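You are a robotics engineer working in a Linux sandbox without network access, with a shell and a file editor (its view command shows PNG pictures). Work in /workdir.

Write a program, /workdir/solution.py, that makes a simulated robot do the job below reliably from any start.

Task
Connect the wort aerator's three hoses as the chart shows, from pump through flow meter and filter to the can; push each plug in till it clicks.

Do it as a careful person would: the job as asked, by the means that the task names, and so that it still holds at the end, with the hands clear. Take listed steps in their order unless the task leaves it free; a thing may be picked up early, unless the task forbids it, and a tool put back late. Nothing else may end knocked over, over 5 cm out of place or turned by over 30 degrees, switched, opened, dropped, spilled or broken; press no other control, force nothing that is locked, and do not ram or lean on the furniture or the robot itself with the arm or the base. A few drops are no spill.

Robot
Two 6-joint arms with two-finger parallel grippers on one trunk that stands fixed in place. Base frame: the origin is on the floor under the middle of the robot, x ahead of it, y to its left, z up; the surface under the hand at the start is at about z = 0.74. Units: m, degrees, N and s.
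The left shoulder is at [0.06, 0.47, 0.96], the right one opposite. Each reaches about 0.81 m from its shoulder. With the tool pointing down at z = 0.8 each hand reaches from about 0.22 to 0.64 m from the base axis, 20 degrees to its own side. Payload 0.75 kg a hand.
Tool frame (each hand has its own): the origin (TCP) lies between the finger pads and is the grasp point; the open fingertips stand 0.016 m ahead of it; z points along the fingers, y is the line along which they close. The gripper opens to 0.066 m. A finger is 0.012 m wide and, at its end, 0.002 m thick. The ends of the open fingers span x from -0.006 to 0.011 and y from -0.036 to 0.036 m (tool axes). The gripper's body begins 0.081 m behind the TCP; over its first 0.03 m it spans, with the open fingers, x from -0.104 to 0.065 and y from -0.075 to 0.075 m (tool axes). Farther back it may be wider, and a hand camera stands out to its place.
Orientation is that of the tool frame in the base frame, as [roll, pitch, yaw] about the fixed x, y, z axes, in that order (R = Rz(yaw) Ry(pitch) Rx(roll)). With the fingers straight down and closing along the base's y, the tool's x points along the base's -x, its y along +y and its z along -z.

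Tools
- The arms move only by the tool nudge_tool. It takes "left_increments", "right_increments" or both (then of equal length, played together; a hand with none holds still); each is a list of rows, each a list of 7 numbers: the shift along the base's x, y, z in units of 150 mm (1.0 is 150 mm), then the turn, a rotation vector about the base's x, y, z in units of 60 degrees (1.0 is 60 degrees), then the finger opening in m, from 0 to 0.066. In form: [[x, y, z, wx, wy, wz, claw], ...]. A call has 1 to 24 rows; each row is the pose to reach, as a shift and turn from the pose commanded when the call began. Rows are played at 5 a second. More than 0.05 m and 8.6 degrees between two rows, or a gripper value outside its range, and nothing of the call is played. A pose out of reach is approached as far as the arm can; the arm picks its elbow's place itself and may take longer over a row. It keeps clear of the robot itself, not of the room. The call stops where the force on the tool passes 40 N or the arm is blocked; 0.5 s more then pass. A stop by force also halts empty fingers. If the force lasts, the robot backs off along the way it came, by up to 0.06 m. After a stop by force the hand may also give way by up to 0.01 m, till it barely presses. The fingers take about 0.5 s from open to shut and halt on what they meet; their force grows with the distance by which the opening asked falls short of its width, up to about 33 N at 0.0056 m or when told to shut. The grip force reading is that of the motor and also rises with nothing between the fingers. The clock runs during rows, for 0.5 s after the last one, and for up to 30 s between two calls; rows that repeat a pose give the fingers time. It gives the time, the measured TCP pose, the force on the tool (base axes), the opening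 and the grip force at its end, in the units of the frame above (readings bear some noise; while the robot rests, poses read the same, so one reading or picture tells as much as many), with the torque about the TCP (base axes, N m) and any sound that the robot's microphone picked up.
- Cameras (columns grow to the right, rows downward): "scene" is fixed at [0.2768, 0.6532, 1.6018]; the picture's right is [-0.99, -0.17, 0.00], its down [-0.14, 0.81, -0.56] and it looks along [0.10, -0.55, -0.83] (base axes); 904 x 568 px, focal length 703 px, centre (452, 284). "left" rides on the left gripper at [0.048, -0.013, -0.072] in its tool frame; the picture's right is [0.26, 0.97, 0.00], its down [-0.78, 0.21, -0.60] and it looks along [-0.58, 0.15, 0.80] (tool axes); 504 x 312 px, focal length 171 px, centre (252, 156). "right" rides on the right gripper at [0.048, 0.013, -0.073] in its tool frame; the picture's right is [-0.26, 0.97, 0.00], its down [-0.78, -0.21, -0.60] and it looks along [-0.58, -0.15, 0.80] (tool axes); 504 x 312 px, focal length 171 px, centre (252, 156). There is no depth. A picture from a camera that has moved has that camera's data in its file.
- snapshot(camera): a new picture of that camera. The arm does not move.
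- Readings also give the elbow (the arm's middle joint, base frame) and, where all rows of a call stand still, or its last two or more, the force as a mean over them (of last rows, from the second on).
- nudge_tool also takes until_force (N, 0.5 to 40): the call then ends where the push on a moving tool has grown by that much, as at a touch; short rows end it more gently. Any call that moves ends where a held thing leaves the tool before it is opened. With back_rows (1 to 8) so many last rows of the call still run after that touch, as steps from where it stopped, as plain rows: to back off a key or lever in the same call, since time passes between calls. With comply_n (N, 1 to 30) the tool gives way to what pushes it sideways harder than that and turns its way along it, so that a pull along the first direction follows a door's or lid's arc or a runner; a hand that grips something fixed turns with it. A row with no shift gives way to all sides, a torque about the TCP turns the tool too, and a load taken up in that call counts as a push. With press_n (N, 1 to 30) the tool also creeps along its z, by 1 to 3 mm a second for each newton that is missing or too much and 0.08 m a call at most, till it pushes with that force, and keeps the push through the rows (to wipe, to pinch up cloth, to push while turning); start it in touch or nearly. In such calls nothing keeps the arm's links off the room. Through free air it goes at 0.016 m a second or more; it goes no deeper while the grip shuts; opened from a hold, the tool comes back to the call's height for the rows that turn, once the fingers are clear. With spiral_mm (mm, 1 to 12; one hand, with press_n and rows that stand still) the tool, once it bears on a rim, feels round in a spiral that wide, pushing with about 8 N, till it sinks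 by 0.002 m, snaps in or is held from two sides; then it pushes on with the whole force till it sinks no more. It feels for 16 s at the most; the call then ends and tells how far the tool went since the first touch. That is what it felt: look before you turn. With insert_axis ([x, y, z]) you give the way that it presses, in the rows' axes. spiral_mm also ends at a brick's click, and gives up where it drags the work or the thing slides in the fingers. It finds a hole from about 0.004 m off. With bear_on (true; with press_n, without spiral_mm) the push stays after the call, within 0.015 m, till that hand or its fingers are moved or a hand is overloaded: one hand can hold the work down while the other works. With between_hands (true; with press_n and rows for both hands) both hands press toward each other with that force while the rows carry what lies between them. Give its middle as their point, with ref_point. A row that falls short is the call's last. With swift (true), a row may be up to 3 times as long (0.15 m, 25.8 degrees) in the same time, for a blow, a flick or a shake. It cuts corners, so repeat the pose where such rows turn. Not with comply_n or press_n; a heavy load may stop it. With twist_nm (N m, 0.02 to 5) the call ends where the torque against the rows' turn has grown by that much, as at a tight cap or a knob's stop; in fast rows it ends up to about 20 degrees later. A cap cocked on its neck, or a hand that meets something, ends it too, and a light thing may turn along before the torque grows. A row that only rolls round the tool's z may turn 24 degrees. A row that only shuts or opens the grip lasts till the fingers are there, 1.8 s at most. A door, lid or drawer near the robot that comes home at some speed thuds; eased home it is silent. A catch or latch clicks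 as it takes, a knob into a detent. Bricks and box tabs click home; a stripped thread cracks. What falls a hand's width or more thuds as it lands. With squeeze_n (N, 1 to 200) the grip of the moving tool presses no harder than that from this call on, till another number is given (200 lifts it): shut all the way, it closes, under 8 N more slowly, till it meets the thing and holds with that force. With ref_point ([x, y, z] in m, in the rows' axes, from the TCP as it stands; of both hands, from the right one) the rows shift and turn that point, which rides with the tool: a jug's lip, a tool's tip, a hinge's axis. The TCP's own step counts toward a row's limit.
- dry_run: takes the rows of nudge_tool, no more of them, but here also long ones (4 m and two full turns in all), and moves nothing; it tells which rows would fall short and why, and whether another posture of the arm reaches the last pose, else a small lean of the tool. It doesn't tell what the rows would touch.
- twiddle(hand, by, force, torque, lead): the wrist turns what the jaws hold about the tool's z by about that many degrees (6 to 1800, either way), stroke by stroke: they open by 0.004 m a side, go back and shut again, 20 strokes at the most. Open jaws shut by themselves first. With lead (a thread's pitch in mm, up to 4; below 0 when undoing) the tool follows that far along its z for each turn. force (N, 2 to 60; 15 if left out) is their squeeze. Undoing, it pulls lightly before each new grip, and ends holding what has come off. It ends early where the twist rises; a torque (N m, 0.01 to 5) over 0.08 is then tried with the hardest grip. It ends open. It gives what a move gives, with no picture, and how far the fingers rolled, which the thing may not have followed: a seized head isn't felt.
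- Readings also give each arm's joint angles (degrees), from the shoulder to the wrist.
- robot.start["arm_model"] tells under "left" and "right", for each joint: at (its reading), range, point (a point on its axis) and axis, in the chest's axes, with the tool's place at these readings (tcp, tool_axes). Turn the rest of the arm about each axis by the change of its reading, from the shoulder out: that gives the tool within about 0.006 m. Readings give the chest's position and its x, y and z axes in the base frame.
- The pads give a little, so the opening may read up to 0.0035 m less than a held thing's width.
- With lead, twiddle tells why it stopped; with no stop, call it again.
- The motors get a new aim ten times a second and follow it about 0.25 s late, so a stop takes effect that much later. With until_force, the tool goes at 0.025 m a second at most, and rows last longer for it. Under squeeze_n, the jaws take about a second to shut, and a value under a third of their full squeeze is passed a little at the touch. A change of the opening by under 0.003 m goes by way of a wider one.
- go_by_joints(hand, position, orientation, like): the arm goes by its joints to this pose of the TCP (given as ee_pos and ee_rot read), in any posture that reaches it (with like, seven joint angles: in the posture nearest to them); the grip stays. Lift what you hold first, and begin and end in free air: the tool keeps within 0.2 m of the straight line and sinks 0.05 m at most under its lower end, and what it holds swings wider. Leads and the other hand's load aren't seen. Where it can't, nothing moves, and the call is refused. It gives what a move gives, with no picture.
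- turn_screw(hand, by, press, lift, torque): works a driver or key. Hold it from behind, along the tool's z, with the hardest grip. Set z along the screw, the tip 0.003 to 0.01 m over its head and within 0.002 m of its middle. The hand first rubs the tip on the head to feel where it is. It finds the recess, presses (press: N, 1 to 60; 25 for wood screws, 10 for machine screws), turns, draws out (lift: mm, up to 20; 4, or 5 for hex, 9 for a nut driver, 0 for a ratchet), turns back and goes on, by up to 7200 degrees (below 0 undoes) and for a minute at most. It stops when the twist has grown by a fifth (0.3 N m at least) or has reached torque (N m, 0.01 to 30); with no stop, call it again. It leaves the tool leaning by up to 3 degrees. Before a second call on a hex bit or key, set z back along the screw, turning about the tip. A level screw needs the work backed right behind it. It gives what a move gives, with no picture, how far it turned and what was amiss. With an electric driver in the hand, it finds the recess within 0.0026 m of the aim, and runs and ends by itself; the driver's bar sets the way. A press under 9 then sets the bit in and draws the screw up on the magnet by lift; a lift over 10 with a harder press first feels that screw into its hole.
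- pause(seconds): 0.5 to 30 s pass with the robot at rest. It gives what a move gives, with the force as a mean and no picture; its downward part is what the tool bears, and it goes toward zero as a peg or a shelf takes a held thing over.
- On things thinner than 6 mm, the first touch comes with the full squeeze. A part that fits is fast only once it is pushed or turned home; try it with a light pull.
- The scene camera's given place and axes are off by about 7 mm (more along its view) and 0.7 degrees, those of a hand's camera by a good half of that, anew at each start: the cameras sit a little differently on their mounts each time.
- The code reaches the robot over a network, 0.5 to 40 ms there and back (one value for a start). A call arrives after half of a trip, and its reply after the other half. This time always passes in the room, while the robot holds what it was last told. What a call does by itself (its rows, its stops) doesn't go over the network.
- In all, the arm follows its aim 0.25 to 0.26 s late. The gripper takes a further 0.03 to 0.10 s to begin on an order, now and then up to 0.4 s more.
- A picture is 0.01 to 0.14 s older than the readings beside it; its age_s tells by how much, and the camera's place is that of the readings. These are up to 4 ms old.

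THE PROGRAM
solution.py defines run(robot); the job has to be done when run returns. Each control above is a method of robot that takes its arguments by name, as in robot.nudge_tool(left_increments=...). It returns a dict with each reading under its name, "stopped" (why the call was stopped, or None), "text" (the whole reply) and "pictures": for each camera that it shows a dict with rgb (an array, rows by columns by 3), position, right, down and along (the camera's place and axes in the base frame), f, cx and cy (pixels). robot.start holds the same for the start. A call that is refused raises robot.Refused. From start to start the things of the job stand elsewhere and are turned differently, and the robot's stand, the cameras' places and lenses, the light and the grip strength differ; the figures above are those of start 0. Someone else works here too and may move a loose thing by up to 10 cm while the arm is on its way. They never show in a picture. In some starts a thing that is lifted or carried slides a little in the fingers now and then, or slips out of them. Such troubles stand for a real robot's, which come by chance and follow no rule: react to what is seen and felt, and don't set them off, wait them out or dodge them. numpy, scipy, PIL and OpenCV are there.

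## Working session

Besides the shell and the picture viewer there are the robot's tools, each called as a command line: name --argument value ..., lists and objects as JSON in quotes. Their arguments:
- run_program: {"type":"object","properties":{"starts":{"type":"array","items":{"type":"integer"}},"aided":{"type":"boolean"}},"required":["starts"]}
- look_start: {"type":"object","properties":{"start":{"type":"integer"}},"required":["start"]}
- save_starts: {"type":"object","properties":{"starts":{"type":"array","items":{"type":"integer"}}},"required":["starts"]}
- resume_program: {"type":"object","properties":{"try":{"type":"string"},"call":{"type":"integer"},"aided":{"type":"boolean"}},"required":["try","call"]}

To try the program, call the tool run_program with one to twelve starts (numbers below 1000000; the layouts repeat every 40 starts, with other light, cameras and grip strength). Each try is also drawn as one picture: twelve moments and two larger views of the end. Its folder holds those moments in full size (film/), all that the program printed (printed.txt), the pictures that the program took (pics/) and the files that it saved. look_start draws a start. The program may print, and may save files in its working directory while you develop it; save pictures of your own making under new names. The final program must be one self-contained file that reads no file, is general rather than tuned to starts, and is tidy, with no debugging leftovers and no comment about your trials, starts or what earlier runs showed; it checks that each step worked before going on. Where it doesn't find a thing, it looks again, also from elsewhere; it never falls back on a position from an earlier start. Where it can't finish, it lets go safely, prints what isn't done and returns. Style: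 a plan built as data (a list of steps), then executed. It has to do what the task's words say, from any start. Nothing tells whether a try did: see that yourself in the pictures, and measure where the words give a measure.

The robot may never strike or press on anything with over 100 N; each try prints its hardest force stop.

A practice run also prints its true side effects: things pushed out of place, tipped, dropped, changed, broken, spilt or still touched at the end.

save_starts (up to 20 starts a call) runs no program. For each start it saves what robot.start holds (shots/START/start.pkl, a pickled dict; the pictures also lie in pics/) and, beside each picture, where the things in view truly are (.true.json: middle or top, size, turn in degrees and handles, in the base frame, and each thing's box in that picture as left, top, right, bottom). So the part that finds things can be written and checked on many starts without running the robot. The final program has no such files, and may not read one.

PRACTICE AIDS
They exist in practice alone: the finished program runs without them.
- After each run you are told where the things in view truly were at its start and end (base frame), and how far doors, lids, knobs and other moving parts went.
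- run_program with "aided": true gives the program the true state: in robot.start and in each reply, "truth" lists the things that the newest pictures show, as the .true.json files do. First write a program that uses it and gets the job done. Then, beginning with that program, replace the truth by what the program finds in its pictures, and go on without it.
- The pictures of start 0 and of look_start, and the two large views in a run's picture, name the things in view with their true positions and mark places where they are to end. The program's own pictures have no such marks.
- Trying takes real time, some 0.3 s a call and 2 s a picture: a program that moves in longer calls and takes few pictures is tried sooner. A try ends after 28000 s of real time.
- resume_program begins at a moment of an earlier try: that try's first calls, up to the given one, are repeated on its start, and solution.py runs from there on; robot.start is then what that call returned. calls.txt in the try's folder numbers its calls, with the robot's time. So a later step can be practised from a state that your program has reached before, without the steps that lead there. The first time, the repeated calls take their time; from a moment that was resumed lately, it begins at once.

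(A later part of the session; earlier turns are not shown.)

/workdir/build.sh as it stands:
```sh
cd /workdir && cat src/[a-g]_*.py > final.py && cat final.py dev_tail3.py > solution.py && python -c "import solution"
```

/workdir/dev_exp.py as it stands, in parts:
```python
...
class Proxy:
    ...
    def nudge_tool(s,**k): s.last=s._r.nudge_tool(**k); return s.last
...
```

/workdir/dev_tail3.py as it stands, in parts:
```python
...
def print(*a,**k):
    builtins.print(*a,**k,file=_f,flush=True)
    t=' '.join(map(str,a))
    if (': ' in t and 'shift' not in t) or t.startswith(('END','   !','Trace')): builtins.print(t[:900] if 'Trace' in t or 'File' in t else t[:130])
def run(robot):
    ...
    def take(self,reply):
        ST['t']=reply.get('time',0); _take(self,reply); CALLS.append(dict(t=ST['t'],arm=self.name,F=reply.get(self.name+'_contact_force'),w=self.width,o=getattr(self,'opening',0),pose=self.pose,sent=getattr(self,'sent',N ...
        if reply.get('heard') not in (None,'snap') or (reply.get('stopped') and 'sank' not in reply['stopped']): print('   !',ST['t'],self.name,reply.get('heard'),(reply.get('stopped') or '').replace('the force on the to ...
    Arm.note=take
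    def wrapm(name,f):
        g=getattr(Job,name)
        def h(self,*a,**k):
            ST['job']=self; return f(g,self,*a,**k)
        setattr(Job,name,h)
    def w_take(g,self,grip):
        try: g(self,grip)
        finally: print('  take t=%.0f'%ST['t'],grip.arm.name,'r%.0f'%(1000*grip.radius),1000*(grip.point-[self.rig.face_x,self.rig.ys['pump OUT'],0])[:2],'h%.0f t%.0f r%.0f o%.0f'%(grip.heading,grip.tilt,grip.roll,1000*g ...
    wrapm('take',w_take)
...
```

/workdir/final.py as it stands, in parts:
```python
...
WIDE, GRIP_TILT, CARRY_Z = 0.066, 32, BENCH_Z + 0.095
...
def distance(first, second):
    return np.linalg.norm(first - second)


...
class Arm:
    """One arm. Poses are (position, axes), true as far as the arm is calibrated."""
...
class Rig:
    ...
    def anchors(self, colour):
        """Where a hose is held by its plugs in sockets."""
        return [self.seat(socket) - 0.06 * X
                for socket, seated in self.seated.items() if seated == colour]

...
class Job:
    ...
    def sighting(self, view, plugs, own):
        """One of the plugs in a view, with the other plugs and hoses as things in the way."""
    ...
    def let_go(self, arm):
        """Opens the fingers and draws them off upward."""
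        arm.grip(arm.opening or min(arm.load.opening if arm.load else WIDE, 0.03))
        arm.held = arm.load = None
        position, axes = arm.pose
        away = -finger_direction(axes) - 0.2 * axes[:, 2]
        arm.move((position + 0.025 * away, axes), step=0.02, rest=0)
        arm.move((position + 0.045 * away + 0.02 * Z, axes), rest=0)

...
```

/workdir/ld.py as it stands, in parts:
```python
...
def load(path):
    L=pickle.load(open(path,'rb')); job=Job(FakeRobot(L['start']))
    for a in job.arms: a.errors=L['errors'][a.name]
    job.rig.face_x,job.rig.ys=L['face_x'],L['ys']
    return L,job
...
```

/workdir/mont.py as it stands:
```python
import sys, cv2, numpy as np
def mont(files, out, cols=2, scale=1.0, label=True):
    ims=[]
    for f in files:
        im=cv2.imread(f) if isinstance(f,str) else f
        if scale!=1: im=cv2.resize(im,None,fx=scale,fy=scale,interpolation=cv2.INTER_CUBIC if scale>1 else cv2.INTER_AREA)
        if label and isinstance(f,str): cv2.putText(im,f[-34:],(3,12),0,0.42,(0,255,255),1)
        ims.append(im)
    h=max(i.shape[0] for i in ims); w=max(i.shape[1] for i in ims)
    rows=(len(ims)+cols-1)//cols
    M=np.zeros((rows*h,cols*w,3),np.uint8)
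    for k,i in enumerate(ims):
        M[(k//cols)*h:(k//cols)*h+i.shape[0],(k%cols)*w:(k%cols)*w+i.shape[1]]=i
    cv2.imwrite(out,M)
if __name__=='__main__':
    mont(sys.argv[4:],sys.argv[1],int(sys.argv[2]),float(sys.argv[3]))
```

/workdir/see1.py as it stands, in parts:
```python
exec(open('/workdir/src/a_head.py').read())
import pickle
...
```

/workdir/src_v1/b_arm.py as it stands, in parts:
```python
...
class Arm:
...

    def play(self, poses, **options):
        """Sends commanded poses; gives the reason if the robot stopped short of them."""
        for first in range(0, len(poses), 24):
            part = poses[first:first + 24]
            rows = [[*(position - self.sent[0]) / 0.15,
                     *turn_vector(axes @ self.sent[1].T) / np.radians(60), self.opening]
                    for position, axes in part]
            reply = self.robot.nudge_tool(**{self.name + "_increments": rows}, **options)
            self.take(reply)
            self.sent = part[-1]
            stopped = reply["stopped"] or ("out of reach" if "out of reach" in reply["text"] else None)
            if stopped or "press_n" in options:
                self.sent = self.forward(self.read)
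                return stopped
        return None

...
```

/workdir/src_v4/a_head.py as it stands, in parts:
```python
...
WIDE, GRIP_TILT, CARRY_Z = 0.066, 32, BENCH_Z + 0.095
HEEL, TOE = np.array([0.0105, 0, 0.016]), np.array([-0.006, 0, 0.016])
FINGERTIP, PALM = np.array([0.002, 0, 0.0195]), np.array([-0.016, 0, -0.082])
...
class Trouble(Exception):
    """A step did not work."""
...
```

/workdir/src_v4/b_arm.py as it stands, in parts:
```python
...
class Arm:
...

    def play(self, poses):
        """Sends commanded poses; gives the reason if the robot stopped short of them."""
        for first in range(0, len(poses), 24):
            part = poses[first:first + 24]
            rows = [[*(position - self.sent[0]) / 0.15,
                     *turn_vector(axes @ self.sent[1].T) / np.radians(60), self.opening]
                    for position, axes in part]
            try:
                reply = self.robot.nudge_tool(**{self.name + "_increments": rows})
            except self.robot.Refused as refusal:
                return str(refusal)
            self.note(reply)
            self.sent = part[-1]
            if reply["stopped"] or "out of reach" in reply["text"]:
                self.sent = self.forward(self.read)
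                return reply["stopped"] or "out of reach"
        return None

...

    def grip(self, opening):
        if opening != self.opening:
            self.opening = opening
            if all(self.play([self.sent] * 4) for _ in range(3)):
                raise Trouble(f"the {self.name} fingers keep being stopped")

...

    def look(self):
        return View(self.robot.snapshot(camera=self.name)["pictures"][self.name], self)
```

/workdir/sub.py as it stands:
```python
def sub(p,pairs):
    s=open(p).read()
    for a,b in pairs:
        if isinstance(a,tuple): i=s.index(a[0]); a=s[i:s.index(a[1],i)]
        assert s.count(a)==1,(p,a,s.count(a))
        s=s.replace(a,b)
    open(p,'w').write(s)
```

View /workdir/view/a.png

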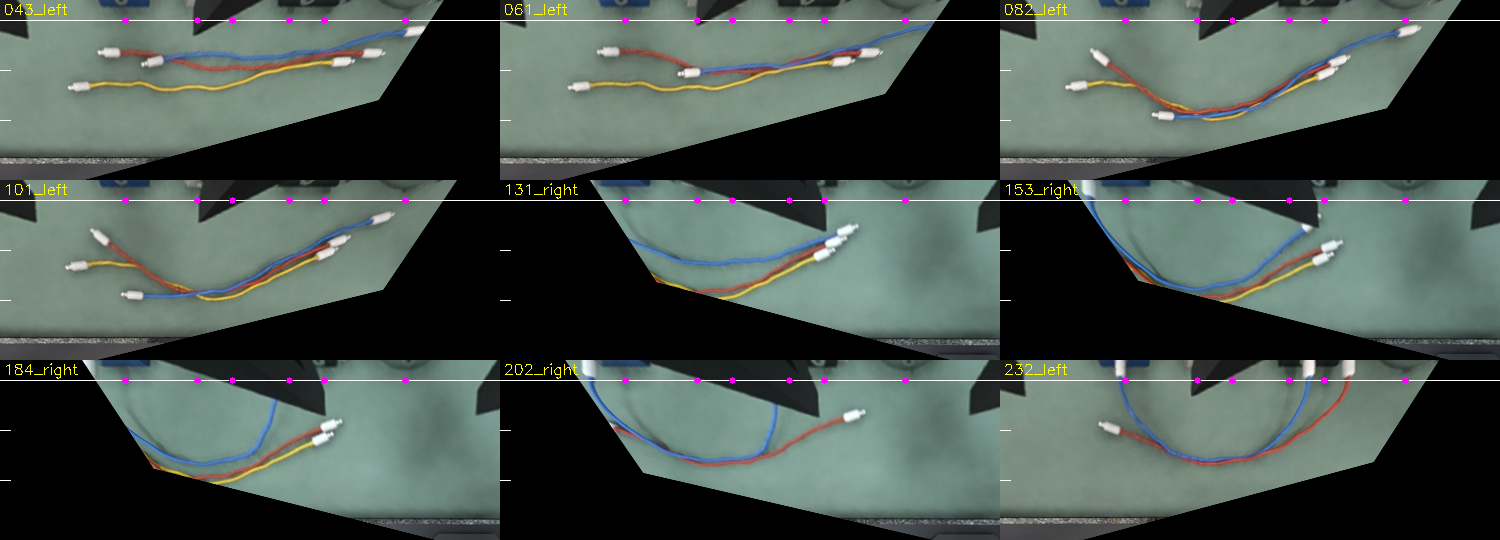

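```bash
cd /workdir && sed -n 154,173p runs/033_start33/calls.txt | tr '\n' ';'; cat > solution.py <<'E'
import numpy as np
def run(robot):
    s=robot.start
    print({k:s.get(k) for k in ('time','right_ee_pos','right_ee_rot','right_grip_width','right_contact_force','heard','stopped')})
    for k in range(3):
        r=robot.snapshot(camera='scene'); r=robot.snapshot(camera='right')
        for t in r.get('truth') or []:
            if 'yellow' in t['name']: print(r['time'],t['name'],np.round(t['centre'],3),np.round(t.get('corners'),3).tolist())
        r=robot.pause(seconds=1); print(r.get('heard'))
E
```

```text
154 265.6 s nudge_tool;155 269.2 s nudge_tool;156 269.2 s snapshot;157 275.8 s nudge_tool;158 277.1 s nudge_tool;159 278.5 s nudge_tool;160 279.4 s nudge_tool;161 280.5 s nudge_tool;162 281.8 s nudge_tool;163 283.4 s nudge_tool;164 284.5 s nudge_tool;165 286.4 s nudge_tool;166 288.1 s nudge_tool;167 289.7 s nudge_tool;168 290.8 s nudge_tool;169 291.8 s nudge_tool;170 293.3 s nudge_tool;171 298.1 s nudge_tool;172 298.1 s snapshot;173 302.8 s nudge_tool;
```

resume_program --try "033_start33" --call 164 --aided true

```text
start 33: the program crashed; ended at 283 s after 2 calls; force stops 0; side effects: aer hose red b is still touched; picture: runs/035_start33/film.png
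truly, at the start (base frame, m): yellow hose middle [0.346, -0.002, 0.744]; hose plug middle [0.33, 0.26, 0.748], turned -175.0 degrees; hose plug middle [0.379, -0.261, 0.748], turned -177.0 degrees; red hose middle [0.384, -0.06, 0.744]; hose plug middle [0.398, 0.201, 0.748], turned 179.0 degrees; hose plug middle [0.396, -0.321, 0.748], turned 0.0 degrees; blue hose middle [0.404, -0.145, 0.744]; hose plug middle [0.378, 0.116, 0.748], turned -34.0 degrees; hose plug middle [0.44, -0.404, 0.748], turned 6.0 degrees; hose chart middle [0.68, -0.031, 0.898], turned -102.0 degrees
truly, at the end (base frame, m): yellow hose middle [0.278, 0.016, 0.744]; hose plug middle [0.335, 0.27, 0.748], turned -11.0 degrees; hose plug middle [0.221, -0.233, 0.748], turned -32.0 degrees; red hose middle [0.296, -0.006, 0.757]; hose plug middle [0.384, 0.219, 0.748], turned 141.0 degrees; hose plug middle [0.365, -0.234, 0.79], turned 45.0 degrees; blue hose middle [0.334, 0.014, 0.755]; hose plug middle [0.454, 0.17, 0.789], turned -89.0 degrees; hose plug middle [0.436, -0.177, 0.748], turned -118.0 degrees; funnel lid middle [0.305, 0.6, 0.752], turned -90.0 degrees; hose chart middle [0.68, -0.031, 0.898], turned -102.0 degrees; gasket ring middle [0.435, 0.548, 0.755], turned -90.0 degrees; sintered disc middle [0.505, 0.548, 0.757], turned -90.0 degrees; gasket ring middle [0.435, 0.632, 0.755], turned -90.0 degrees; drying board middle [0.47, 0.59, 0.746], turned -90.0 degrees
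{'time': 282.9, 'right_ee_pos': [0.376, -0.2503, 0.7978], 'right_ee_rot': [169.1, -14.7, 141.4], 'right_grip_width': 0.0065, 'right_contact_force': [1.8, 0.3, -4.3], 'heard': None, 'stopped': None}
Traceback (most recent call last):
  File "solution.py", line 8, in run
    if 'yellow' in t['name']: print(r['time'],t['name'],np.round(t['centre'],3),np.round(t.get('corners'),3).tolist())
                                    ~^^^^^^^^
KeyError: 'time'
```

```bash
cd /workdir && ls src src_v4 runs/035_start33 runs/035_start33/pics | head -60; tail -12 runs/035_start33/calls.txt; cat > solution.py <<'E'
import numpy as np
def run(robot):
    s=robot.start
    print({k:s.get(k) for k in ('time','right_ee_pos','right_ee_rot','right_grip_width','right_contact_force','heard','stopped')})
    robot.snapshot(camera='scene'); r=robot.snapshot(camera='right')
E
```

```text
runs/035_start33:
calls.txt
film
film.png
pics
printed.txt
solution.py

runs/035_start33/pics:
195_scene.json
195_scene.png
196_right.json
196_right.png

src:
a_head.py
b_arm.py
c_view.py
d_rig.py
e_plugs.py
f_job.py
g_job.py

src_v4:
a_head.py
b_arm.py
c_view.py
d_rig.py
e_plugs.py
f_job.py
g_job.py
155 267.7 s nudge_tool
156 267.7 s snapshot
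157 274.3 s nudge_tool
158 275.6 s nudge_tool
159 276.9 s nudge_tool
160 277.8 s nudge_tool
161 278.9 s nudge_tool
162 280.3 s nudge_tool
163 281.8 s nudge_tool
164 282.9 s nudge_tool
165 282.9 s snapshot
166 283.0 s snapshot
```

resume_program --try "033_start33" --call 160 --aided true

```text
start 33: the program ran to its end; ended at 278 s after 2 calls; force stops 0; side effects: none; picture: runs/036_start33/film.png
truly, at the start (base frame, m): yellow hose middle [0.346, -0.002, 0.744]; hose plug middle [0.33, 0.26, 0.748], turned -175.0 degrees; hose plug middle [0.379, -0.261, 0.748], turned -177.0 degrees; red hose middle [0.384, -0.06, 0.744]; hose plug middle [0.398, 0.201, 0.748], turned 179.0 degrees; hose plug middle [0.396, -0.321, 0.748], turned 0.0 degrees; blue hose middle [0.404, -0.145, 0.744]; hose plug middle [0.378, 0.116, 0.748], turned -34.0 degrees; hose plug middle [0.44, -0.404, 0.748], turned 6.0 degrees; hose chart middle [0.68, -0.031, 0.898], turned -102.0 degrees
truly, at the end (base frame, m): yellow hose middle [0.289, 0.022, 0.744]; hose plug middle [0.335, 0.271, 0.748], turned -7.0 degrees; hose plug middle [0.344, -0.221, 0.748], turned -153.0 degrees; red hose middle [0.298, -0.002, 0.747]; hose plug middle [0.384, 0.218, 0.748], turned 141.0 degrees; hose plug middle [0.368, -0.234, 0.748], turned 28.0 degrees; blue hose middle [0.334, 0.014, 0.755]; hose plug middle [0.454, 0.17, 0.789], turned -89.0 degrees; hose plug middle [0.436, -0.177, 0.748], turned -118.0 degrees; funnel lid middle [0.305, 0.6, 0.752], turned -90.0 degrees; hose chart middle [0.68, -0.031, 0.898], turned -102.0 degrees; gasket ring middle [0.435, 0.548, 0.755], turned -90.0 degrees; sintered disc middle [0.505, 0.548, 0.757], turned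 -90.0 degrees; gasket ring middle [0.435, 0.632, 0.755], turned -90.0 degrees; drying board middle [0.47, 0.59, 0.746], turned -90.0 degrees
{'time': 277.8, 'right_ee_pos': [0.374, -0.2526, 0.779], 'right_ee_rot': [168.7, -14.6, 141.5], 'right_grip_width': 0.0356, 'right_contact_force': [1.9, 0.3, -4.3], 'heard': None, 'stopped': None}
```

```bash
cd /workdir && ls runs/036_start33/pics; python - <<'E'
import glob
from mont import mont
mont(sorted(glob.glob('runs/036_start33/pics/*right.png'))+sorted(glob.glob('runs/035_start33/pics/*right.png')),'view/a.png',2,1.5)
E
```

```text
191_scene.json
191_scene.png
192_right.json
192_right.png
```

View /workdir/view/a.png

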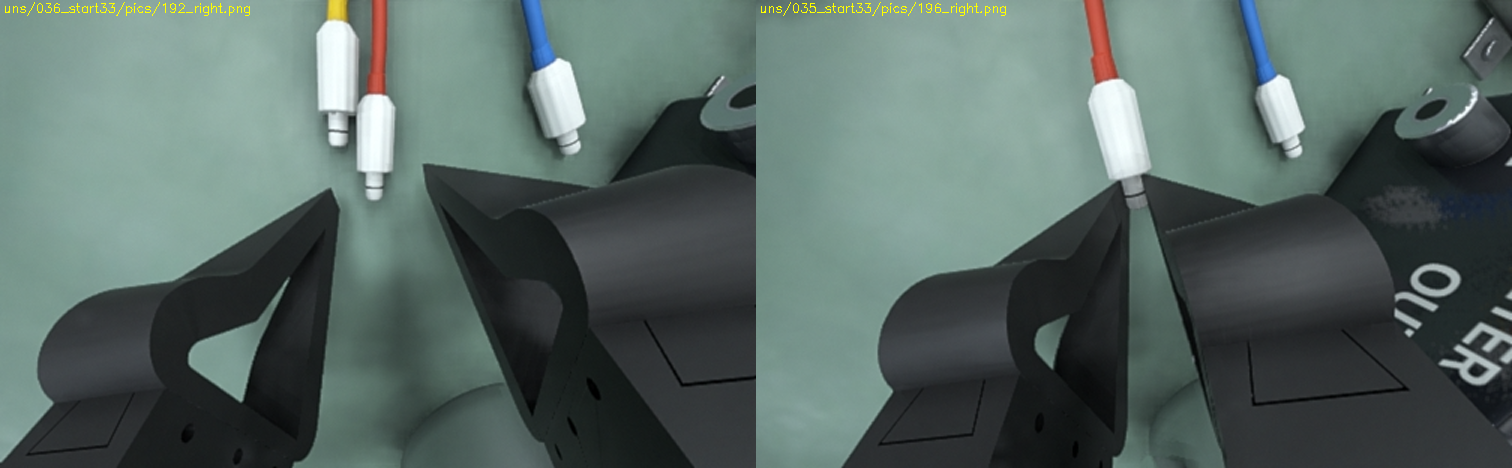

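resume_program --try "033_start33" --call 162 --aided true

```text
start 33: the program ran to its end; ended at 280 s after 2 calls; force stops 0; side effects: none; picture: runs/037_start33/film.png
truly, at the start (base frame, m): yellow hose middle [0.346, -0.002, 0.744]; hose plug middle [0.33, 0.26, 0.748], turned -175.0 degrees; hose plug middle [0.379, -0.261, 0.748], turned -177.0 degrees; red hose middle [0.384, -0.06, 0.744]; hose plug middle [0.398, 0.201, 0.748], turned 179.0 degrees; hose plug middle [0.396, -0.321, 0.748], turned 0.0 degrees; blue hose middle [0.404, -0.145, 0.744]; hose plug middle [0.378, 0.116, 0.748], turned -34.0 degrees; hose plug middle [0.44, -0.404, 0.748], turned 6.0 degrees; hose chart middle [0.68, -0.031, 0.898], turned -102.0 degrees
truly, at the end (base frame, m): yellow hose middle [0.289, 0.022, 0.744]; hose plug middle [0.335, 0.271, 0.748], turned -7.0 degrees; hose plug middle [0.344, -0.221, 0.748], turned -153.0 degrees; red hose middle [0.298, -0.002, 0.747]; hose plug middle [0.384, 0.218, 0.748], turned 141.0 degrees; hose plug middle [0.368, -0.234, 0.748], turned 28.0 degrees; blue hose middle [0.334, 0.014, 0.755]; hose plug middle [0.454, 0.17, 0.789], turned -89.0 degrees; hose plug middle [0.436, -0.177, 0.748], turned -118.0 degrees; funnel lid middle [0.305, 0.6, 0.752], turned -90.0 degrees; hose chart middle [0.68, -0.031, 0.898], turned -102.0 degrees; gasket ring middle [0.435, 0.548, 0.755], turned -90.0 degrees; sintered disc middle [0.505, 0.548, 0.757], turned -90.0 degrees; gasket ring middle [0.435, 0.632, 0.755], turned -90.0 degrees; funnel lid middle [0.305, 0.7, 0.752], turned -90.0 degrees; drying board middle [0.47, 0.59, 0.746], turned -90.0 degrees
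{'time': 280.3, 'right_ee_pos': [0.3756, -0.2511, 0.7574], 'right_ee_rot': [168.8, -14.6, 141.2], 'right_grip_width': 0.0359, 'right_contact_force': [-5.8, -4.5, 7.3], 'heard': None, 'stopped': None}
```

```bash
cd /workdir && cat > solution.py <<'E'
import numpy as np
def run(robot):
    def show(tag):
        r=robot.snapshot(camera='right'); robot.snapshot(camera='scene')
        print(tag,[np.round(t['centre'],3).tolist() for t in r.get('truth') or [] if t['name']=='hose plug' and t['centre'][1]<-0.15])
    show('before')
    r=robot.nudge_tool(right_increments=[[0,0,0,0,0,0,0.0]]*4); print(r['time'],r['right_grip_width'],r['right_grip_force'],r.get('heard'),r['stopped'])
    show('shut')
    r=robot.nudge_tool(right_increments=[[0,0,0.1*k,0,0,0,0.0] for k in (1,2,3)]); print(r['time'],r['right_grip_width'],r['right_grip_force'],r.get('heard'),r['stopped'])
    show('lifted')
E
```

```text
(no output)
```

resume_program --try "033_start33" --call 162 --aided true

```text
start 33: the program ran to its end; ended at 283 s after 8 calls; force stops 0; side effects: aer hose red b is still touched; picture: runs/038_start33/film.png
truly, at the start (base frame, m): yellow hose middle [0.346, -0.002, 0.744]; hose plug middle [0.33, 0.26, 0.748], turned -175.0 degrees; hose plug middle [0.379, -0.261, 0.748], turned -177.0 degrees; red hose middle [0.384, -0.06, 0.744]; hose plug middle [0.398, 0.201, 0.748], turned 179.0 degrees; hose plug middle [0.396, -0.321, 0.748], turned 0.0 degrees; blue hose middle [0.404, -0.145, 0.744]; hose plug middle [0.378, 0.116, 0.748], turned -34.0 degrees; hose plug middle [0.44, -0.404, 0.748], turned 6.0 degrees; hose chart middle [0.68, -0.031, 0.898], turned -102.0 degrees
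truly, at the end (base frame, m): yellow hose middle [0.276, 0.018, 0.744]; hose plug middle [0.335, 0.271, 0.748], turned -6.0 degrees; hose plug middle [0.229, -0.236, 0.748], turned -25.0 degrees; red hose middle [0.293, -0.005, 0.756]; hose plug middle [0.384, 0.218, 0.748], turned 141.0 degrees; hose plug middle [0.361, -0.233, 0.785], turned 41.0 degrees; blue hose middle [0.334, 0.014, 0.755]; hose plug middle [0.454, 0.17, 0.789], turned -89.0 degrees; hose plug middle [0.436, -0.177, 0.748], turned -118.0 degrees; funnel lid middle [0.305, 0.6, 0.752], turned -90.0 degrees; hose chart middle [0.68, -0.031, 0.898], turned -102.0 degrees; gasket ring middle [0.435, 0.548, 0.755], turned -90.0 degrees; sintered disc middle [0.505, 0.548, 0.757], turned -90.0 degrees; gasket ring middle [0.435, 0.632, 0.755], turned -90.0 degrees; funnel lid middle [0.305, 0.7, 0.752], turned -90.0 degrees; drying board middle [0.47, 0.59, 0.746], turned -90.0 degrees
before [[0.344, -0.221, 0.748], [0.368, -0.234, 0.748], [0.436, -0.177, 0.748]]
281.9 0.0068 31.8 None None
shut [[0.229, -0.235, 0.748], [0.365, -0.233, 0.749], [0.436, -0.177, 0.748]]
283.0 0.0068 32.3 None None
lifted [[0.229, -0.236, 0.748], [0.361, -0.233, 0.785], [0.436, -0.177, 0.748]]
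```

```bash
cd /workdir && cat > solution.py <<'E'
import numpy as np
def run(robot):
    def show(tag):
        r=robot.snapshot(camera='right')
        print(tag,[np.round(t['centre'],3).tolist() for t in r.get('truth') or [] if t['name']=='hose plug' and t['centre'][1]<-0.15])
    for f in (3,3,8,200):
        r=robot.nudge_tool(right_increments=[[0,0,0,0,0,0,0.0]]*4,squeeze_n=f); print(f,r['time'],r['right_grip_width'],r['right_grip_force'],r.get('heard'),r['stopped'])
        show('shut')
    print(r['text'][:600])
E
```

```text
(no output)
```

resume_program --try "033_start33" --call 162 --aided true

```text
start 33: the program ran to its end; ended at 287 s after 8 calls; force stops 0; side effects: aer hose red b is still touched; picture: runs/039_start33/film.png
truly, at the start (base frame, m): yellow hose middle [0.346, -0.002, 0.744]; hose plug middle [0.33, 0.26, 0.748], turned -175.0 degrees; hose plug middle [0.379, -0.261, 0.748], turned -177.0 degrees; red hose middle [0.384, -0.06, 0.744]; hose plug middle [0.398, 0.201, 0.748], turned 179.0 degrees; hose plug middle [0.396, -0.321, 0.748], turned 0.0 degrees; blue hose middle [0.404, -0.145, 0.744]; hose plug middle [0.378, 0.116, 0.748], turned -34.0 degrees; hose plug middle [0.44, -0.404, 0.748], turned 6.0 degrees; hose chart middle [0.68, -0.031, 0.898], turned -102.0 degrees
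truly, at the end (base frame, m): yellow hose middle [0.286, 0.02, 0.744]; hose plug middle [0.335, 0.271, 0.748], turned -6.0 degrees; hose plug middle [0.326, -0.229, 0.748], turned -158.0 degrees; red hose middle [0.294, -0.004, 0.747]; hose plug middle [0.384, 0.218, 0.748], turned 141.0 degrees; hose plug middle [0.367, -0.233, 0.748], turned 44.0 degrees; blue hose middle [0.334, 0.014, 0.755]; hose plug middle [0.454, 0.17, 0.789], turned -89.0 degrees; hose plug middle [0.436, -0.177, 0.748], turned -118.0 degrees; funnel lid middle [0.305, 0.6, 0.752], turned -90.0 degrees; hose chart middle [0.68, -0.031, 0.898], turned -102.0 degrees; gasket ring middle [0.435, 0.548, 0.755], turned -90.0 degrees; sintered disc middle [0.505, 0.548, 0.757], turned -90.0 degrees; gasket ring middle [0.435, 0.632, 0.755], turned -90.0 degrees; funnel lid middle [0.305, 0.7, 0.752], turned -90.0 degrees; drying board middle [0.47, 0.59, 0.746], turned -90.0 degrees
3 283.4 0.0069 18.0 None None
shut [[0.326, -0.229, 0.748], [0.366, -0.233, 0.748], [0.436, -0.177, 0.748]]
3 284.7 0.0069 17.8 None None
shut [[0.326, -0.229, 0.748], [0.367, -0.233, 0.748], [0.436, -0.177, 0.748]]
8 286.1 0.0069 18.3 None None
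shut [[0.326, -0.229, 0.748], [0.367, -0.233, 0.748], [0.436, -0.177, 0.748]]
200 287.4 0.0069 18.2 None None
shut [[0.326, -0.229, 0.748], [0.367, -0.233, 0.748], [0.436, -0.177, 0.748]]
time: 287.4
left_ee_pos: [0.2161, 0.3799, 1.042]
left_ee_rot: [-179.0, -0.3, -177.2]
left_contact_force: [-0.3, -0.3, -0.2]
left_mean force: [0.2, -0.04, -0.06]
left_wrist_torque: [0.0, -0.02, -0.02]
left_grip_width: 0.0307
left_grip_force: 0.0
left_joint angles: [28.8, -34.4, 0.0, 124.3, 1.0, 89.9, 31.6]
left_elbow: [-0.0476, 0.5288, 1.2423]
right_ee_pos: [0.3772, -0.2486, 0.7574]
right_ee_rot: [168.3, -14.6, 141.6]
right_contact_force: [-2.2, -0.6, 2.1]
right_mean force: [-1.75, -0.79, 2.14]
right_wrist_torque: [-0.04, 0.0, 0.07]
right_grip_width: 0.0069
right_grip_force: 18.2
right_joint an
```

```bash
cd /workdir && awk '$2>163 && $2<176' runs/034_start33/calls.txt | tr '\n' ';'; python - <<'E'
import pickle
from ld import *
L=pickle.load(open('runs/034_start33/log.pkl','rb'))
for c in L['calls']:
    if 163<c['t']<176: print(c['t'],c['arm'],c['o'],c['w'])
E
cat > solution.py <<'E'
import numpy as np
def run(robot):
    def go(o,f=None,n=4,dz=0):
        k={} if f is None else dict(squeeze_n=f)
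        r=robot.nudge_tool(left_increments=[[0,0,dz,0,0,0,o]]*n,**k); print(o,f,n,dz,'t',r['time'],'w',r['left_grip_width'],'F',r['left_grip_force'],r.get('heard'),r['stopped'])
    print(robot.start['left_grip_width'])
    go(0,3); go(0,200); go(0,None); go(0,200,dz=0.005); go(0.004,200); go(0,200)
    go(0.024); go(0,3,1); go(0,25); go(0,60); go(0.002,200)
    go(0.024); go(0.004,3); go(0,200)
    go(0.024); go(0,6); go(0.0005,200)
    go(0.024); go(0)
E
```

```text
88 163.1 s nudge_tool;89 163.1 s snapshot;90 165.4 s nudge_tool;91 166.3 s nudge_tool;92 167.6 s nudge_tool;93 168.5 s nudge_tool;94 170.1 s nudge_tool;95 171.8 s nudge_tool;163.1 left 0.023 0.0231
165.4 left 0.023 0.0231
166.3 left 0.023 0.0231
167.6 left 0.023 0.0228
168.5 left 0.023 0.0228
170.1 left 0.0 0.0143
171.8 left 0.0 0.0143
```

resume_program --try "034_start33" --call 93 --aided true

```text
start 33: the program ran to its end; ended at 195 s after 19 calls; force stops 0; side effects: aer hose blue a is still touched; picture: runs/040_start33/film.png
truly, at the start (base frame, m): yellow hose middle [0.346, -0.002, 0.744]; hose plug middle [0.33, 0.26, 0.748], turned -175.0 degrees; hose plug middle [0.379, -0.261, 0.748], turned -177.0 degrees; red hose middle [0.384, -0.06, 0.744]; hose plug middle [0.398, 0.201, 0.748], turned 179.0 degrees; hose plug middle [0.396, -0.321, 0.748], turned 0.0 degrees; blue hose middle [0.404, -0.145, 0.744]; hose plug middle [0.378, 0.116, 0.748], turned -34.0 degrees; hose plug middle [0.44, -0.404, 0.748], turned 6.0 degrees; hose chart middle [0.68, -0.031, 0.898], turned -102.0 degrees
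truly, at the end (base frame, m): yellow hose middle [0.281, 0.081, 0.744]; hose plug middle [0.344, 0.325, 0.748], turned -19.0 degrees; hose plug middle [0.324, -0.168, 0.748], turned -161.0 degrees; red hose middle [0.301, 0.101, 0.745]; hose plug middle [0.434, 0.291, 0.748], turned 122.0 degrees; hose plug middle [0.33, -0.139, 0.748], turned 22.0 degrees; blue hose middle [0.309, -0.038, 0.749]; hose plug middle [0.268, 0.212, 0.749], turned -12.0 degrees; hose plug middle [0.416, -0.274, 0.748], turned -159.0 degrees; gasket ring middle [0.435, 0.548, 0.755], turned -90.0 degrees; funnel lid middle [0.305, 0.6, 0.752], turned -90.0 degrees; sintered disc middle [0.505, 0.548, 0.757], turned -90.0 degrees; drying board middle [0.47, 0.59, 0.746], turned -90.0 degrees
0.0231
0 3 4 0 t 169.4 w 0.0154 F 4.4 None None
0 200 4 0 t 170.7 w 0.0147 F 28.9 None None
0 None 4 0 t 172.1 w 0.0147 F 28.8 None None
0 200 4 0.005 t 173.4 w 0.0147 F 28.7 None None
0.004 200 4 0 t 174.7 w 0.0147 F 28.6 None None
0 200 4 0 t 176.0 w 0.0147 F 28.6 None None
0.024 None 4 0 t 177.5 w 0.0237 F 0.0 None None
0 3 1 0 t 178.8 w 0.0154 F 5.6 None None
0 25 4 0 t 180.2 w 0.0148 F 20.5 None None
0 60 4 0 t 181.5 w 0.0148 F 21.1 None None
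0.002 200 4 0 t 182.8 w 0.0148 F 20.3 None None
0.024 None 4 0 t 184.1 w 0.0237 F 0.1 None None
0.004 3 4 0 t 186.0 w 0.0156 F 2.3 None None
0 200 4 0 t 187.5 w 0.0145 F 28.1 None None
0.024 None 4 0 t 189.1 w 0.0236 F 0.1 None None
0 6 4 0 t 191.0 w 0.0154 F 6.3 None None
0.0005 200 4 0 t 192.3 w 0.0146 F 31.8 None None
0.024 None 4 0 t 193.6 w 0.0234 F 0.1 None None
0 None 4 0 t 195.1 w 0.0146 F 31.9 None None
```

```bash
cd /workdir && python - <<'E'
from sub import sub
sub('src/b_arm.py',[
('    def play(self, poses):','    def play(self, poses, **options):'),
('reply = self.robot.nudge_tool(**{self.name + "_increments": rows})','reply = self.robot.nudge_tool(**{self.name + "_increments": rows}, **options)'),
(('    def grip(self, opening):','    def look(self):'),
'''    def grip(self, opening, squeeze=FULL_SQUEEZE):
        if opening != self.opening:
            self.opening = opening
            if all(self.play([self.sent] * 4, squeeze_n=squeeze) for _ in range(3)):
                raise Trouble(f"the {self.name} fingers keep being stopped")

    def shut_on(self, radius):
        """Shuts the fingers and checks that a round thing of that radius is between them.

        They feel for it gently first: a hard pinch would shoot a neighbouring plug away.
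        """
        for opening, squeeze in ((self.opening, GENTLE_SQUEEZE), (2 * radius + 0.004, FULL_SQUEEZE)):
            self.grip(opening)
            self.grip(0.0, squeeze)
            if not 2 * radius - 0.0035 < self.width < 2 * radius + 0.001:
                raise Trouble(f"the {self.name} fingers shut on {1000 * self.width:.1f} mm")

'''),
])
sub('src/a_head.py',[
('HEEL, TOE = np.array','GENTLE_SQUEEZE, FULL_SQUEEZE = 3, 200  # N\nHEEL, TOE = np.array'),
])
E
grep -n "def free_places" -A20 src/*.py | cut -c1-130 | head -30; grep -n "0.09:" src/*.py
```

```text
src/g_job.py:148:    def free_places(self, socket, sighting):
src/g_job.py-149-        """Places in front of a socket where its plug is easily picked up, the handiest first."""
src/g_job.py-150-        arm, plug, places = self.arm_for(socket), sighting.plug, []
src/g_job.py-151-        least = min(0.03 + 0.012 * len(self.tried[socket]), 0.09)
src/g_job.py-152-        taken = np.concatenate([sighting.loose, sighting.fast])
src/g_job.py-153-        anchors = self.rig.anchors(plug.colour)
src/g_job.py-154-        for back, aside, heading in product(np.arange(0.07, 0.2, 0.02),
src/g_job.py-155-                                            np.arange(-0.08, 0.23, 0.02), (0, 25, 50, 75)):
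src/g_job.py-156-            centre = np.r_[self.rig.mouth(socket)[:2] + [-back, arm.side * aside], LYING_Z]
src/g_job.py-157-            place = Plug(plug.colour, centre, level(arm.side * heading))
src/g_job.py-158-            grips = islice(barrel_grips(arm, place, [0], [0, 10, -10], [GRIP_TILT]), 0, None, 2)
src/g_job.py-159-            if (distance(centre, plug.centre) > least and back + 0.08 * place.axis[0] < SAFE_DEPTH
src/g_job.py-160-                    and all(distance(centre, anchor) < HOSE_LENGTH - 0.09 for anchor in anchors)
src/g_job.py-161-                    and any(arm.ease(grip.pose()) > 6 and self.possible(grip) for grip in grips)):
src/g_job.py-162-                room = np.linalg.norm(taken - centre + 0.01 * place.axis, axis=1).min(initial=0.045)
src/g_job.py-163-                way = distance(centre, plug.centre) + 0.08 * distance(place.axis, plug.axis)
src/g_job.py-164-                places.append((way - 6 * room, place))
src/g_job.py-165-        return [place for _, place in sorted(places, key=lambda p: p[0])]
src/g_job.py-166-
src/g_job.py-167-    def rough_grips(self, socket, sighting, seen):
src/g_job.py-168-        """Any grips on a plug or on its hose that will do to move it, the most promising first."""
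src/g_job.py:185:        if distance(grip.point, grip.plug.centre) < 0.09:
```

```bash
cd /workdir && python - <<'E'
from sub import sub
sub('src/b_arm.py',[
(('        for opening, squeeze in ((self.opening','    def look(self):'),
'''        self.grip(0.0, GENTLE_SQUEEZE)
        if self.width < 2 * radius + 0.005:
            self.grip(self.width + 0.004)
            self.grip(0.0)
        if not 2 * radius - 0.0035 < self.width < 2 * radius + 0.0005:
            raise Trouble(f"the {self.name} fingers shut on {1000 * self.width:.1f} mm")

'''),
])
sub('src/g_job.py',[
('arm.grip(arm.opening or min(arm.load.opening if arm.load else WIDE, 0.03))','arm.grip(arm.opening or min(arm.width + 0.012, WIDE))'),
('''        """Places in front of a socket where its plug is easily picked up, the handiest first."""
''','''        """Places in front of a socket where its plug is easily picked up, the handiest first.

        A move toward the bench's edge counts against a place if it sweeps other hoses along.
        """
'''),
('''        anchors = self.rig.anchors(plug.colour)
        for back, aside''','''        anchors = self.rig.anchors(plug.colour)
        sweeps = np.any(sighting.loose[:, 0] < plug.centre[0])
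        for back, aside'''),
('''                places.append((way - 6 * room, place))
''','''                outward = max(plug.centre[0] - centre[0], 0)
                places.append((way + 2.5 * sweeps * outward - 8 * room, place))
'''),
('if distance(grip.point, grip.plug.centre) < 0.09:','if distance(grip.point, grip.plug.centre) < 0.11:'),
])
sub('dev_tail3.py',[
("    def wrapm(name,f):","""    _grip=Arm.grip
    def grip(self,o,*a):
        _grip(self,o,*a)
        if a: print('  gentle w %.1f F %.1f'%(1000*self.width,CALLS[-1]['G']))
    Arm.grip=grip
    def wrapm(name,f):"""),
("w=self.width,o=getattr","G=reply.get(self.name+'_grip_force'),w=self.width,o=getattr"),
("'w %.1f'%(1000*grip.arm.width))","'w %.1f F %.0f'%(1000*grip.arm.width,CALLS[-1]['G']))"),
])
E
sh build.sh; awk 'length>100' final.py
```

```text
(no output)
```

run_program --starts '[27,33,73,113,51,46,26,68]' --aided false

```text
start 27: the program ran to its end; ended at 438 s after 261 calls; force stops 0; side effects: none; picture: runs/041_start27/film.png
truly, at the start (base frame, m): yellow hose middle [0.356, 0.075, 0.744]; hose plug middle [0.421, 0.329, 0.748], turned 167.0 degrees; hose plug middle [0.314, -0.183, 0.748], turned -11.0 degrees; red hose middle [0.45, -0.08, 0.744]; hose plug middle [0.461, 0.182, 0.748], turned 180.0 degrees; hose plug middle [0.463, -0.341, 0.748], turned 1.0 degrees; blue hose middle [0.299, 0.005, 0.744]; hose plug middle [0.352, 0.261, 0.748], turned 170.0 degrees; hose plug middle [0.27, -0.255, 0.748], turned -9.0 degrees
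truly, at the end (base frame, m): yellow hose middle [0.381, -0.002, 0.763]; hose plug middle [0.506, 0.125, 0.79], turned -90.0 degrees; hose plug middle [0.506, -0.13, 0.79], turned 71.0 degrees; red hose middle [0.396, 0.105, 0.762]; hose plug middle [0.506, 0.27, 0.79], turned 90.0 degrees; hose plug middle [0.506, -0.06, 0.79], turned -101.0 degrees; blue hose middle [0.398, -0.116, 0.768]; hose plug middle [0.506, 0.055, 0.79], turned 70.0 degrees; hose plug middle [0.506, -0.29, 0.79], turned -110.0 degrees
plug into meter OUT: the right fingers shut on 29.6 mm
plug into can AIR: the right fingers shut on 24.1 mm
END t=438 6 snaps 6 pics 48 cpu 31

start 33: the program ran to its end; ended at 644 s after 380 calls; force stops 0; side effects: none; picture: runs/041_start33/film.png
truly, at the start (base frame, m): yellow hose middle [0.346, -0.002, 0.744]; hose plug middle [0.33, 0.26, 0.748], turned -175.0 degrees; hose plug middle [0.379, -0.261, 0.748], turned -177.0 degrees; red hose middle [0.384, -0.06, 0.744]; hose plug middle [0.398, 0.201, 0.748], turned 179.0 degrees; hose plug middle [0.396, -0.321, 0.748], turned 0.0 degrees; blue hose middle [0.404, -0.145, 0.744]; hose plug middle [0.378, 0.116, 0.748], turned -34.0 degrees; hose plug middle [0.44, -0.404, 0.748], turned 6.0 degrees; hose chart middle [0.68, -0.031, 0.898], turned -102.0 degrees
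truly, at the end (base frame, m): yellow hose middle [0.348, -0.214, 0.771]; hose plug middle [0.456, -0.045, 0.79], turned -86.0 degrees; hose plug middle [0.456, -0.39, 0.79], turned -89.0 degrees; red hose middle [0.333, -0.107, 0.761]; hose plug middle [0.456, 0.025, 0.79], turned -88.0 degrees; hose plug middle [0.456, -0.23, 0.79], turned -90.0 degrees; blue hose middle [0.345, 0.005, 0.765]; hose plug middle [0.456, 0.17, 0.79], turned -90.0 degrees; hose plug middle [0.456, -0.16, 0.79], turned -90.0 degrees; funnel lid middle [0.305, 0.6, 0.752], turned -90.0 degrees; gasket ring middle [0.435, 0.548, 0.755], turned -90.0 degrees; sintered disc middle [0.505, 0.548, 0.757], turned -90.0 degrees; gasket ring middle [0.435, 0.632, 0.755], turned -90.0 degrees; drying board middle [0.47, 0.59, 0.746], turned -90.0 degrees
plug into meter IN: the right fingers shut on 22.7 mm
plug into meter OUT: the right fingers shut on 0.0 mm
plug into meter OUT: the right fingers shut on 21.5 mm
END t=644 6 snaps 6 pics 55 cpu 57

start 73: the program ran to its end; ended at 445 s after 272 calls; force stops 0; side effects: none; picture: runs/041_start73/film.png
truly, at the start (base frame, m): yellow hose middle [0.346, -0.002, 0.744]; hose plug middle [0.33, 0.26, 0.748], turned -175.0 degrees; hose plug middle [0.379, -0.261, 0.748], turned -177.0 degrees; red hose middle [0.384, -0.06, 0.744]; hose plug middle [0.398, 0.201, 0.748], turned 179.0 degrees; hose plug middle [0.396, -0.321, 0.748], turned 0.0 degrees; blue hose middle [0.404, -0.145, 0.744]; hose plug middle [0.378, 0.116, 0.748], turned -34.0 degrees; hose plug middle [0.44, -0.404, 0.748], turned 6.0 degrees; hose chart middle [0.68, -0.031, 0.898], turned -102.0 degrees
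truly, at the end (base frame, m): yellow hose middle [0.348, -0.213, 0.771]; hose plug middle [0.456, -0.045, 0.79], turned -77.0 degrees; hose plug middle [0.456, -0.39, 0.79], turned -90.0 degrees; red hose middle [0.332, -0.105, 0.761]; hose plug middle [0.456, 0.025, 0.79], turned -87.0 degrees; hose plug middle [0.456, -0.23, 0.79], turned 95.0 degrees; blue hose middle [0.344, -0.002, 0.765]; hose plug middle [0.456, 0.17, 0.79], turned -85.0 degrees; hose plug middle [0.456, -0.16, 0.79], turned -93.0 degrees
  held:  [-2.4  0.   4.6] pitch 0.4
END t=445 6 snaps 6 pics 47 cpu 39

start 113: the program ran to its end; ended at 492 s after 298 calls; force stops 0; side effects: none; picture: runs/041_start113/film.png
truly, at the start (base frame, m): yellow hose middle [0.346, -0.002, 0.744]; hose plug middle [0.33, 0.26, 0.748], turned -175.0 degrees; hose plug middle [0.379, -0.261, 0.748], turned -177.0 degrees; red hose middle [0.384, -0.06, 0.744]; hose plug middle [0.398, 0.201, 0.748], turned 179.0 degrees; hose plug middle [0.396, -0.321, 0.748], turned 0.0 degrees; blue hose middle [0.404, -0.145, 0.744]; hose plug middle [0.378, 0.116, 0.748], turned -34.0 degrees; hose plug middle [0.44, -0.404, 0.748], turned 6.0 degrees; hose chart middle [0.68, -0.031, 0.898], turned -102.0 degrees
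truly, at the end (base frame, m): yellow hose middle [0.348, -0.213, 0.771]; hose plug middle [0.456, -0.045, 0.79], turned -81.0 degrees; hose plug middle [0.456, -0.39, 0.79], turned -90.0 degrees; red hose middle [0.333, -0.108, 0.76]; hose plug middle [0.456, 0.025, 0.79], turned -81.0 degrees; hose plug middle [0.456, -0.23, 0.79], turned 90.0 degrees; blue hose middle [0.346, -0.004, 0.764]; hose plug middle [0.456, 0.17, 0.79], turned -88.0 degrees; hose plug middle [0.456, -0.16, 0.79], turned -89.0 degrees
END t=492 6 snaps 6 pics 49 cpu 42

start 51: the program ran to its end; ended at 671 s after 377 calls; force stops 0; side effects: none; picture: runs/041_start51/film.png
truly, at the start (base frame, m): yellow hose middle [0.398, 0.137, 0.745]; hose plug middle [0.369, 0.395, 0.748], turned 9.0 degrees; hose plug middle [0.46, -0.115, 0.748], turned -170.0 degrees; red hose middle [0.408, -0.021, 0.744]; hose plug middle [0.48, 0.23, 0.748], turned 169.0 degrees; hose plug middle [0.357, -0.278, 0.748], turned -9.0 degrees; blue hose middle [0.368, -0.077, 0.746]; hose plug middle [0.409, 0.166, 0.748], turned -41.0 degrees; hose plug middle [0.414, -0.328, 0.748], turned 2.0 degrees
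truly, at the end (base frame, m): yellow hose middle [0.396, -0.022, 0.76]; hose plug middle [0.506, 0.125, 0.79], turned 86.0 degrees; hose plug middle [0.506, -0.13, 0.79], turned 94.0 degrees; red hose middle [0.395, 0.105, 0.763]; hose plug middle [0.506, 0.27, 0.79], turned 89.0 degrees; hose plug middle [0.506, -0.06, 0.79], turned -97.0 degrees; blue hose middle [0.404, -0.107, 0.767]; hose plug middle [0.505, 0.055, 0.79], turned -90.0 degrees; hose plug middle [0.506, -0.29, 0.79], turned -90.0 degrees
plug into pump OUT: the left fingers shut on 34.1 mm
  held:  [-7.2  0.   3. ] pitch 4.1
   ! 238.2 right None stopped in row 3 (right hand): the held thing left the tool o0
plug into meter OUT: the right arm stopped: stopped in row 3 (right hand): the held thing left the tool; the commanded pose is now
plug into filter IN: the left fingers shut on 24.8 mm
plug into filter IN: the left fingers shut on 26.2 mm
END t=672 6 snaps 6 pics 57 cpu 54

start 46: the program ran to its end; ended at 740 s after 414 calls; force stops 0; side effects: none; picture: runs/041_start46/film.png
truly, at the start (base frame, m): yellow hose middle [0.427, 0.235, 0.744]; hose plug middle [0.451, 0.495, 0.748], turned 176.0 degrees; hose plug middle [0.426, -0.027, 0.748], turned -2.0 degrees; red hose middle [0.485, 0.118, 0.744]; hose plug middle [0.462, 0.378, 0.748], turned -173.0 degrees; hose plug middle [0.53, -0.14, 0.748], turned 8.0 degrees; blue hose middle [0.564, 0.137, 0.744]; hose plug middle [0.562, 0.399, 0.748], turned -178.0 degrees; hose plug middle [0.59, -0.124, 0.748], turned 3.0 degrees
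truly, at the end (base frame, m): yellow hose middle [0.448, -0.014, 0.768]; hose plug middle [0.556, 0.155, 0.79], turned 81.0 degrees; hose plug middle [0.556, -0.19, 0.79], turned -91.0 degrees; red hose middle [0.432, 0.1, 0.762]; hose plug middle [0.556, 0.225, 0.79], turned -88.0 degrees; hose plug middle [0.556, -0.03, 0.79], turned 96.0 degrees; blue hose middle [0.445, 0.198, 0.762]; hose plug middle [0.556, 0.37, 0.79], turned 90.0 degrees; hose plug middle [0.555, 0.04, 0.79], turned -89.0 degrees
  held:  [-0.3 -0.2 -7.4] pitch 6.0
plug into filter IN: the left fingers shut on 15.7 mm
plug into filter OUT: the left fingers shut on 27.7 mm
END t=740 6 snaps 6 pics 57 cpu 62

start 26: the program ran to its end; ended at 470 s after 282 calls; force stops 0; side effects: none; picture: runs/041_start26/film.png
truly, at the start (base frame, m): yellow hose middle [0.307, -0.046, 0.744]; hose plug middle [0.322, 0.215, 0.748], turned 178.0 degrees; hose plug middle [0.315, -0.308, 0.748], turned 0.0 degrees; red hose middle [0.473, -0.019, 0.744]; hose plug middle [0.435, 0.239, 0.748], turned -170.0 degrees; hose plug middle [0.535, -0.273, 0.748], turned 12.0 degrees; blue hose middle [0.465, 0.008, 0.746]; hose plug middle [0.531, 0.259, 0.748], turned 175.0 degrees; hose plug middle [0.448, -0.247, 0.748], turned 10.0 degrees
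truly, at the end (base frame, m): yellow hose middle [0.447, -0.166, 0.766]; hose plug middle [0.556, 0.005, 0.79], turned -80.0 degrees; hose plug middle [0.556, -0.34, 0.789], turned -151.0 degrees; red hose middle [0.446, 0.055, 0.762]; hose plug middle [0.556, 0.22, 0.79], turned 90.0 degrees; hose plug middle [0.556, -0.11, 0.79], turned -98.0 degrees; blue hose middle [0.432, -0.053, 0.762]; hose plug middle [0.556, 0.075, 0.79], turned 82.0 degrees; hose plug middle [0.556, -0.18, 0.79], turned 88.0 degrees; funnel lid middle [0.405, 0.65, 0.752], turned -90.0 degrees
  moved: 15 meter IN
plug into can AIR: the right fingers shut on 21.4 mm
END t=470 6 snaps 6 pics 48 cpu 33

start 68: the program ran to its end; ended at 610 s after 355 calls; force stops 0; side effects: none; picture: runs/041_start68/film.png
truly, at the start (base frame, m): yellow hose middle [0.427, 0.125, 0.745]; hose plug middle [0.396, 0.383, 0.748], turned 9.0 degrees; hose plug middle [0.485, -0.129, 0.748], turned -172.0 degrees; red hose middle [0.415, 0.03, 0.747]; hose plug middle [0.469, 0.273, 0.75], turned -64.0 degrees; hose plug middle [0.477, -0.213, 0.748], turned -152.0 degrees; blue hose middle [0.469, -0.025, 0.744]; hose plug middle [0.451, 0.234, 0.748], turned -167.0 degrees; hose plug middle [0.508, -0.283, 0.748], turned 7.0 degrees
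truly, at the end (base frame, m): yellow hose middle [0.386, -0.025, 0.762]; hose plug middle [0.506, 0.125, 0.79], turned -92.0 degrees; hose plug middle [0.506, -0.13, 0.79], turned 93.0 degrees; red hose middle [0.415, -0.089, 0.772]; hose plug middle [0.506, 0.055, 0.79], turned -93.0 degrees; hose plug middle [0.506, -0.29, 0.79], turned 90.0 degrees; blue hose middle [0.397, 0.094, 0.767]; hose plug middle [0.506, 0.27, 0.79], turned 58.0 degrees; hose plug middle [0.506, -0.06, 0.79], turned -102.0 degrees
plug into filter IN: the left fingers shut on 30.6 mm
plug into filter IN: the left fingers shut on 25.2 mm
plug into filter OUT: the left fingers shut on 31.0 mm
END t=610 6 snaps 6 pics 58 cpu 50
```

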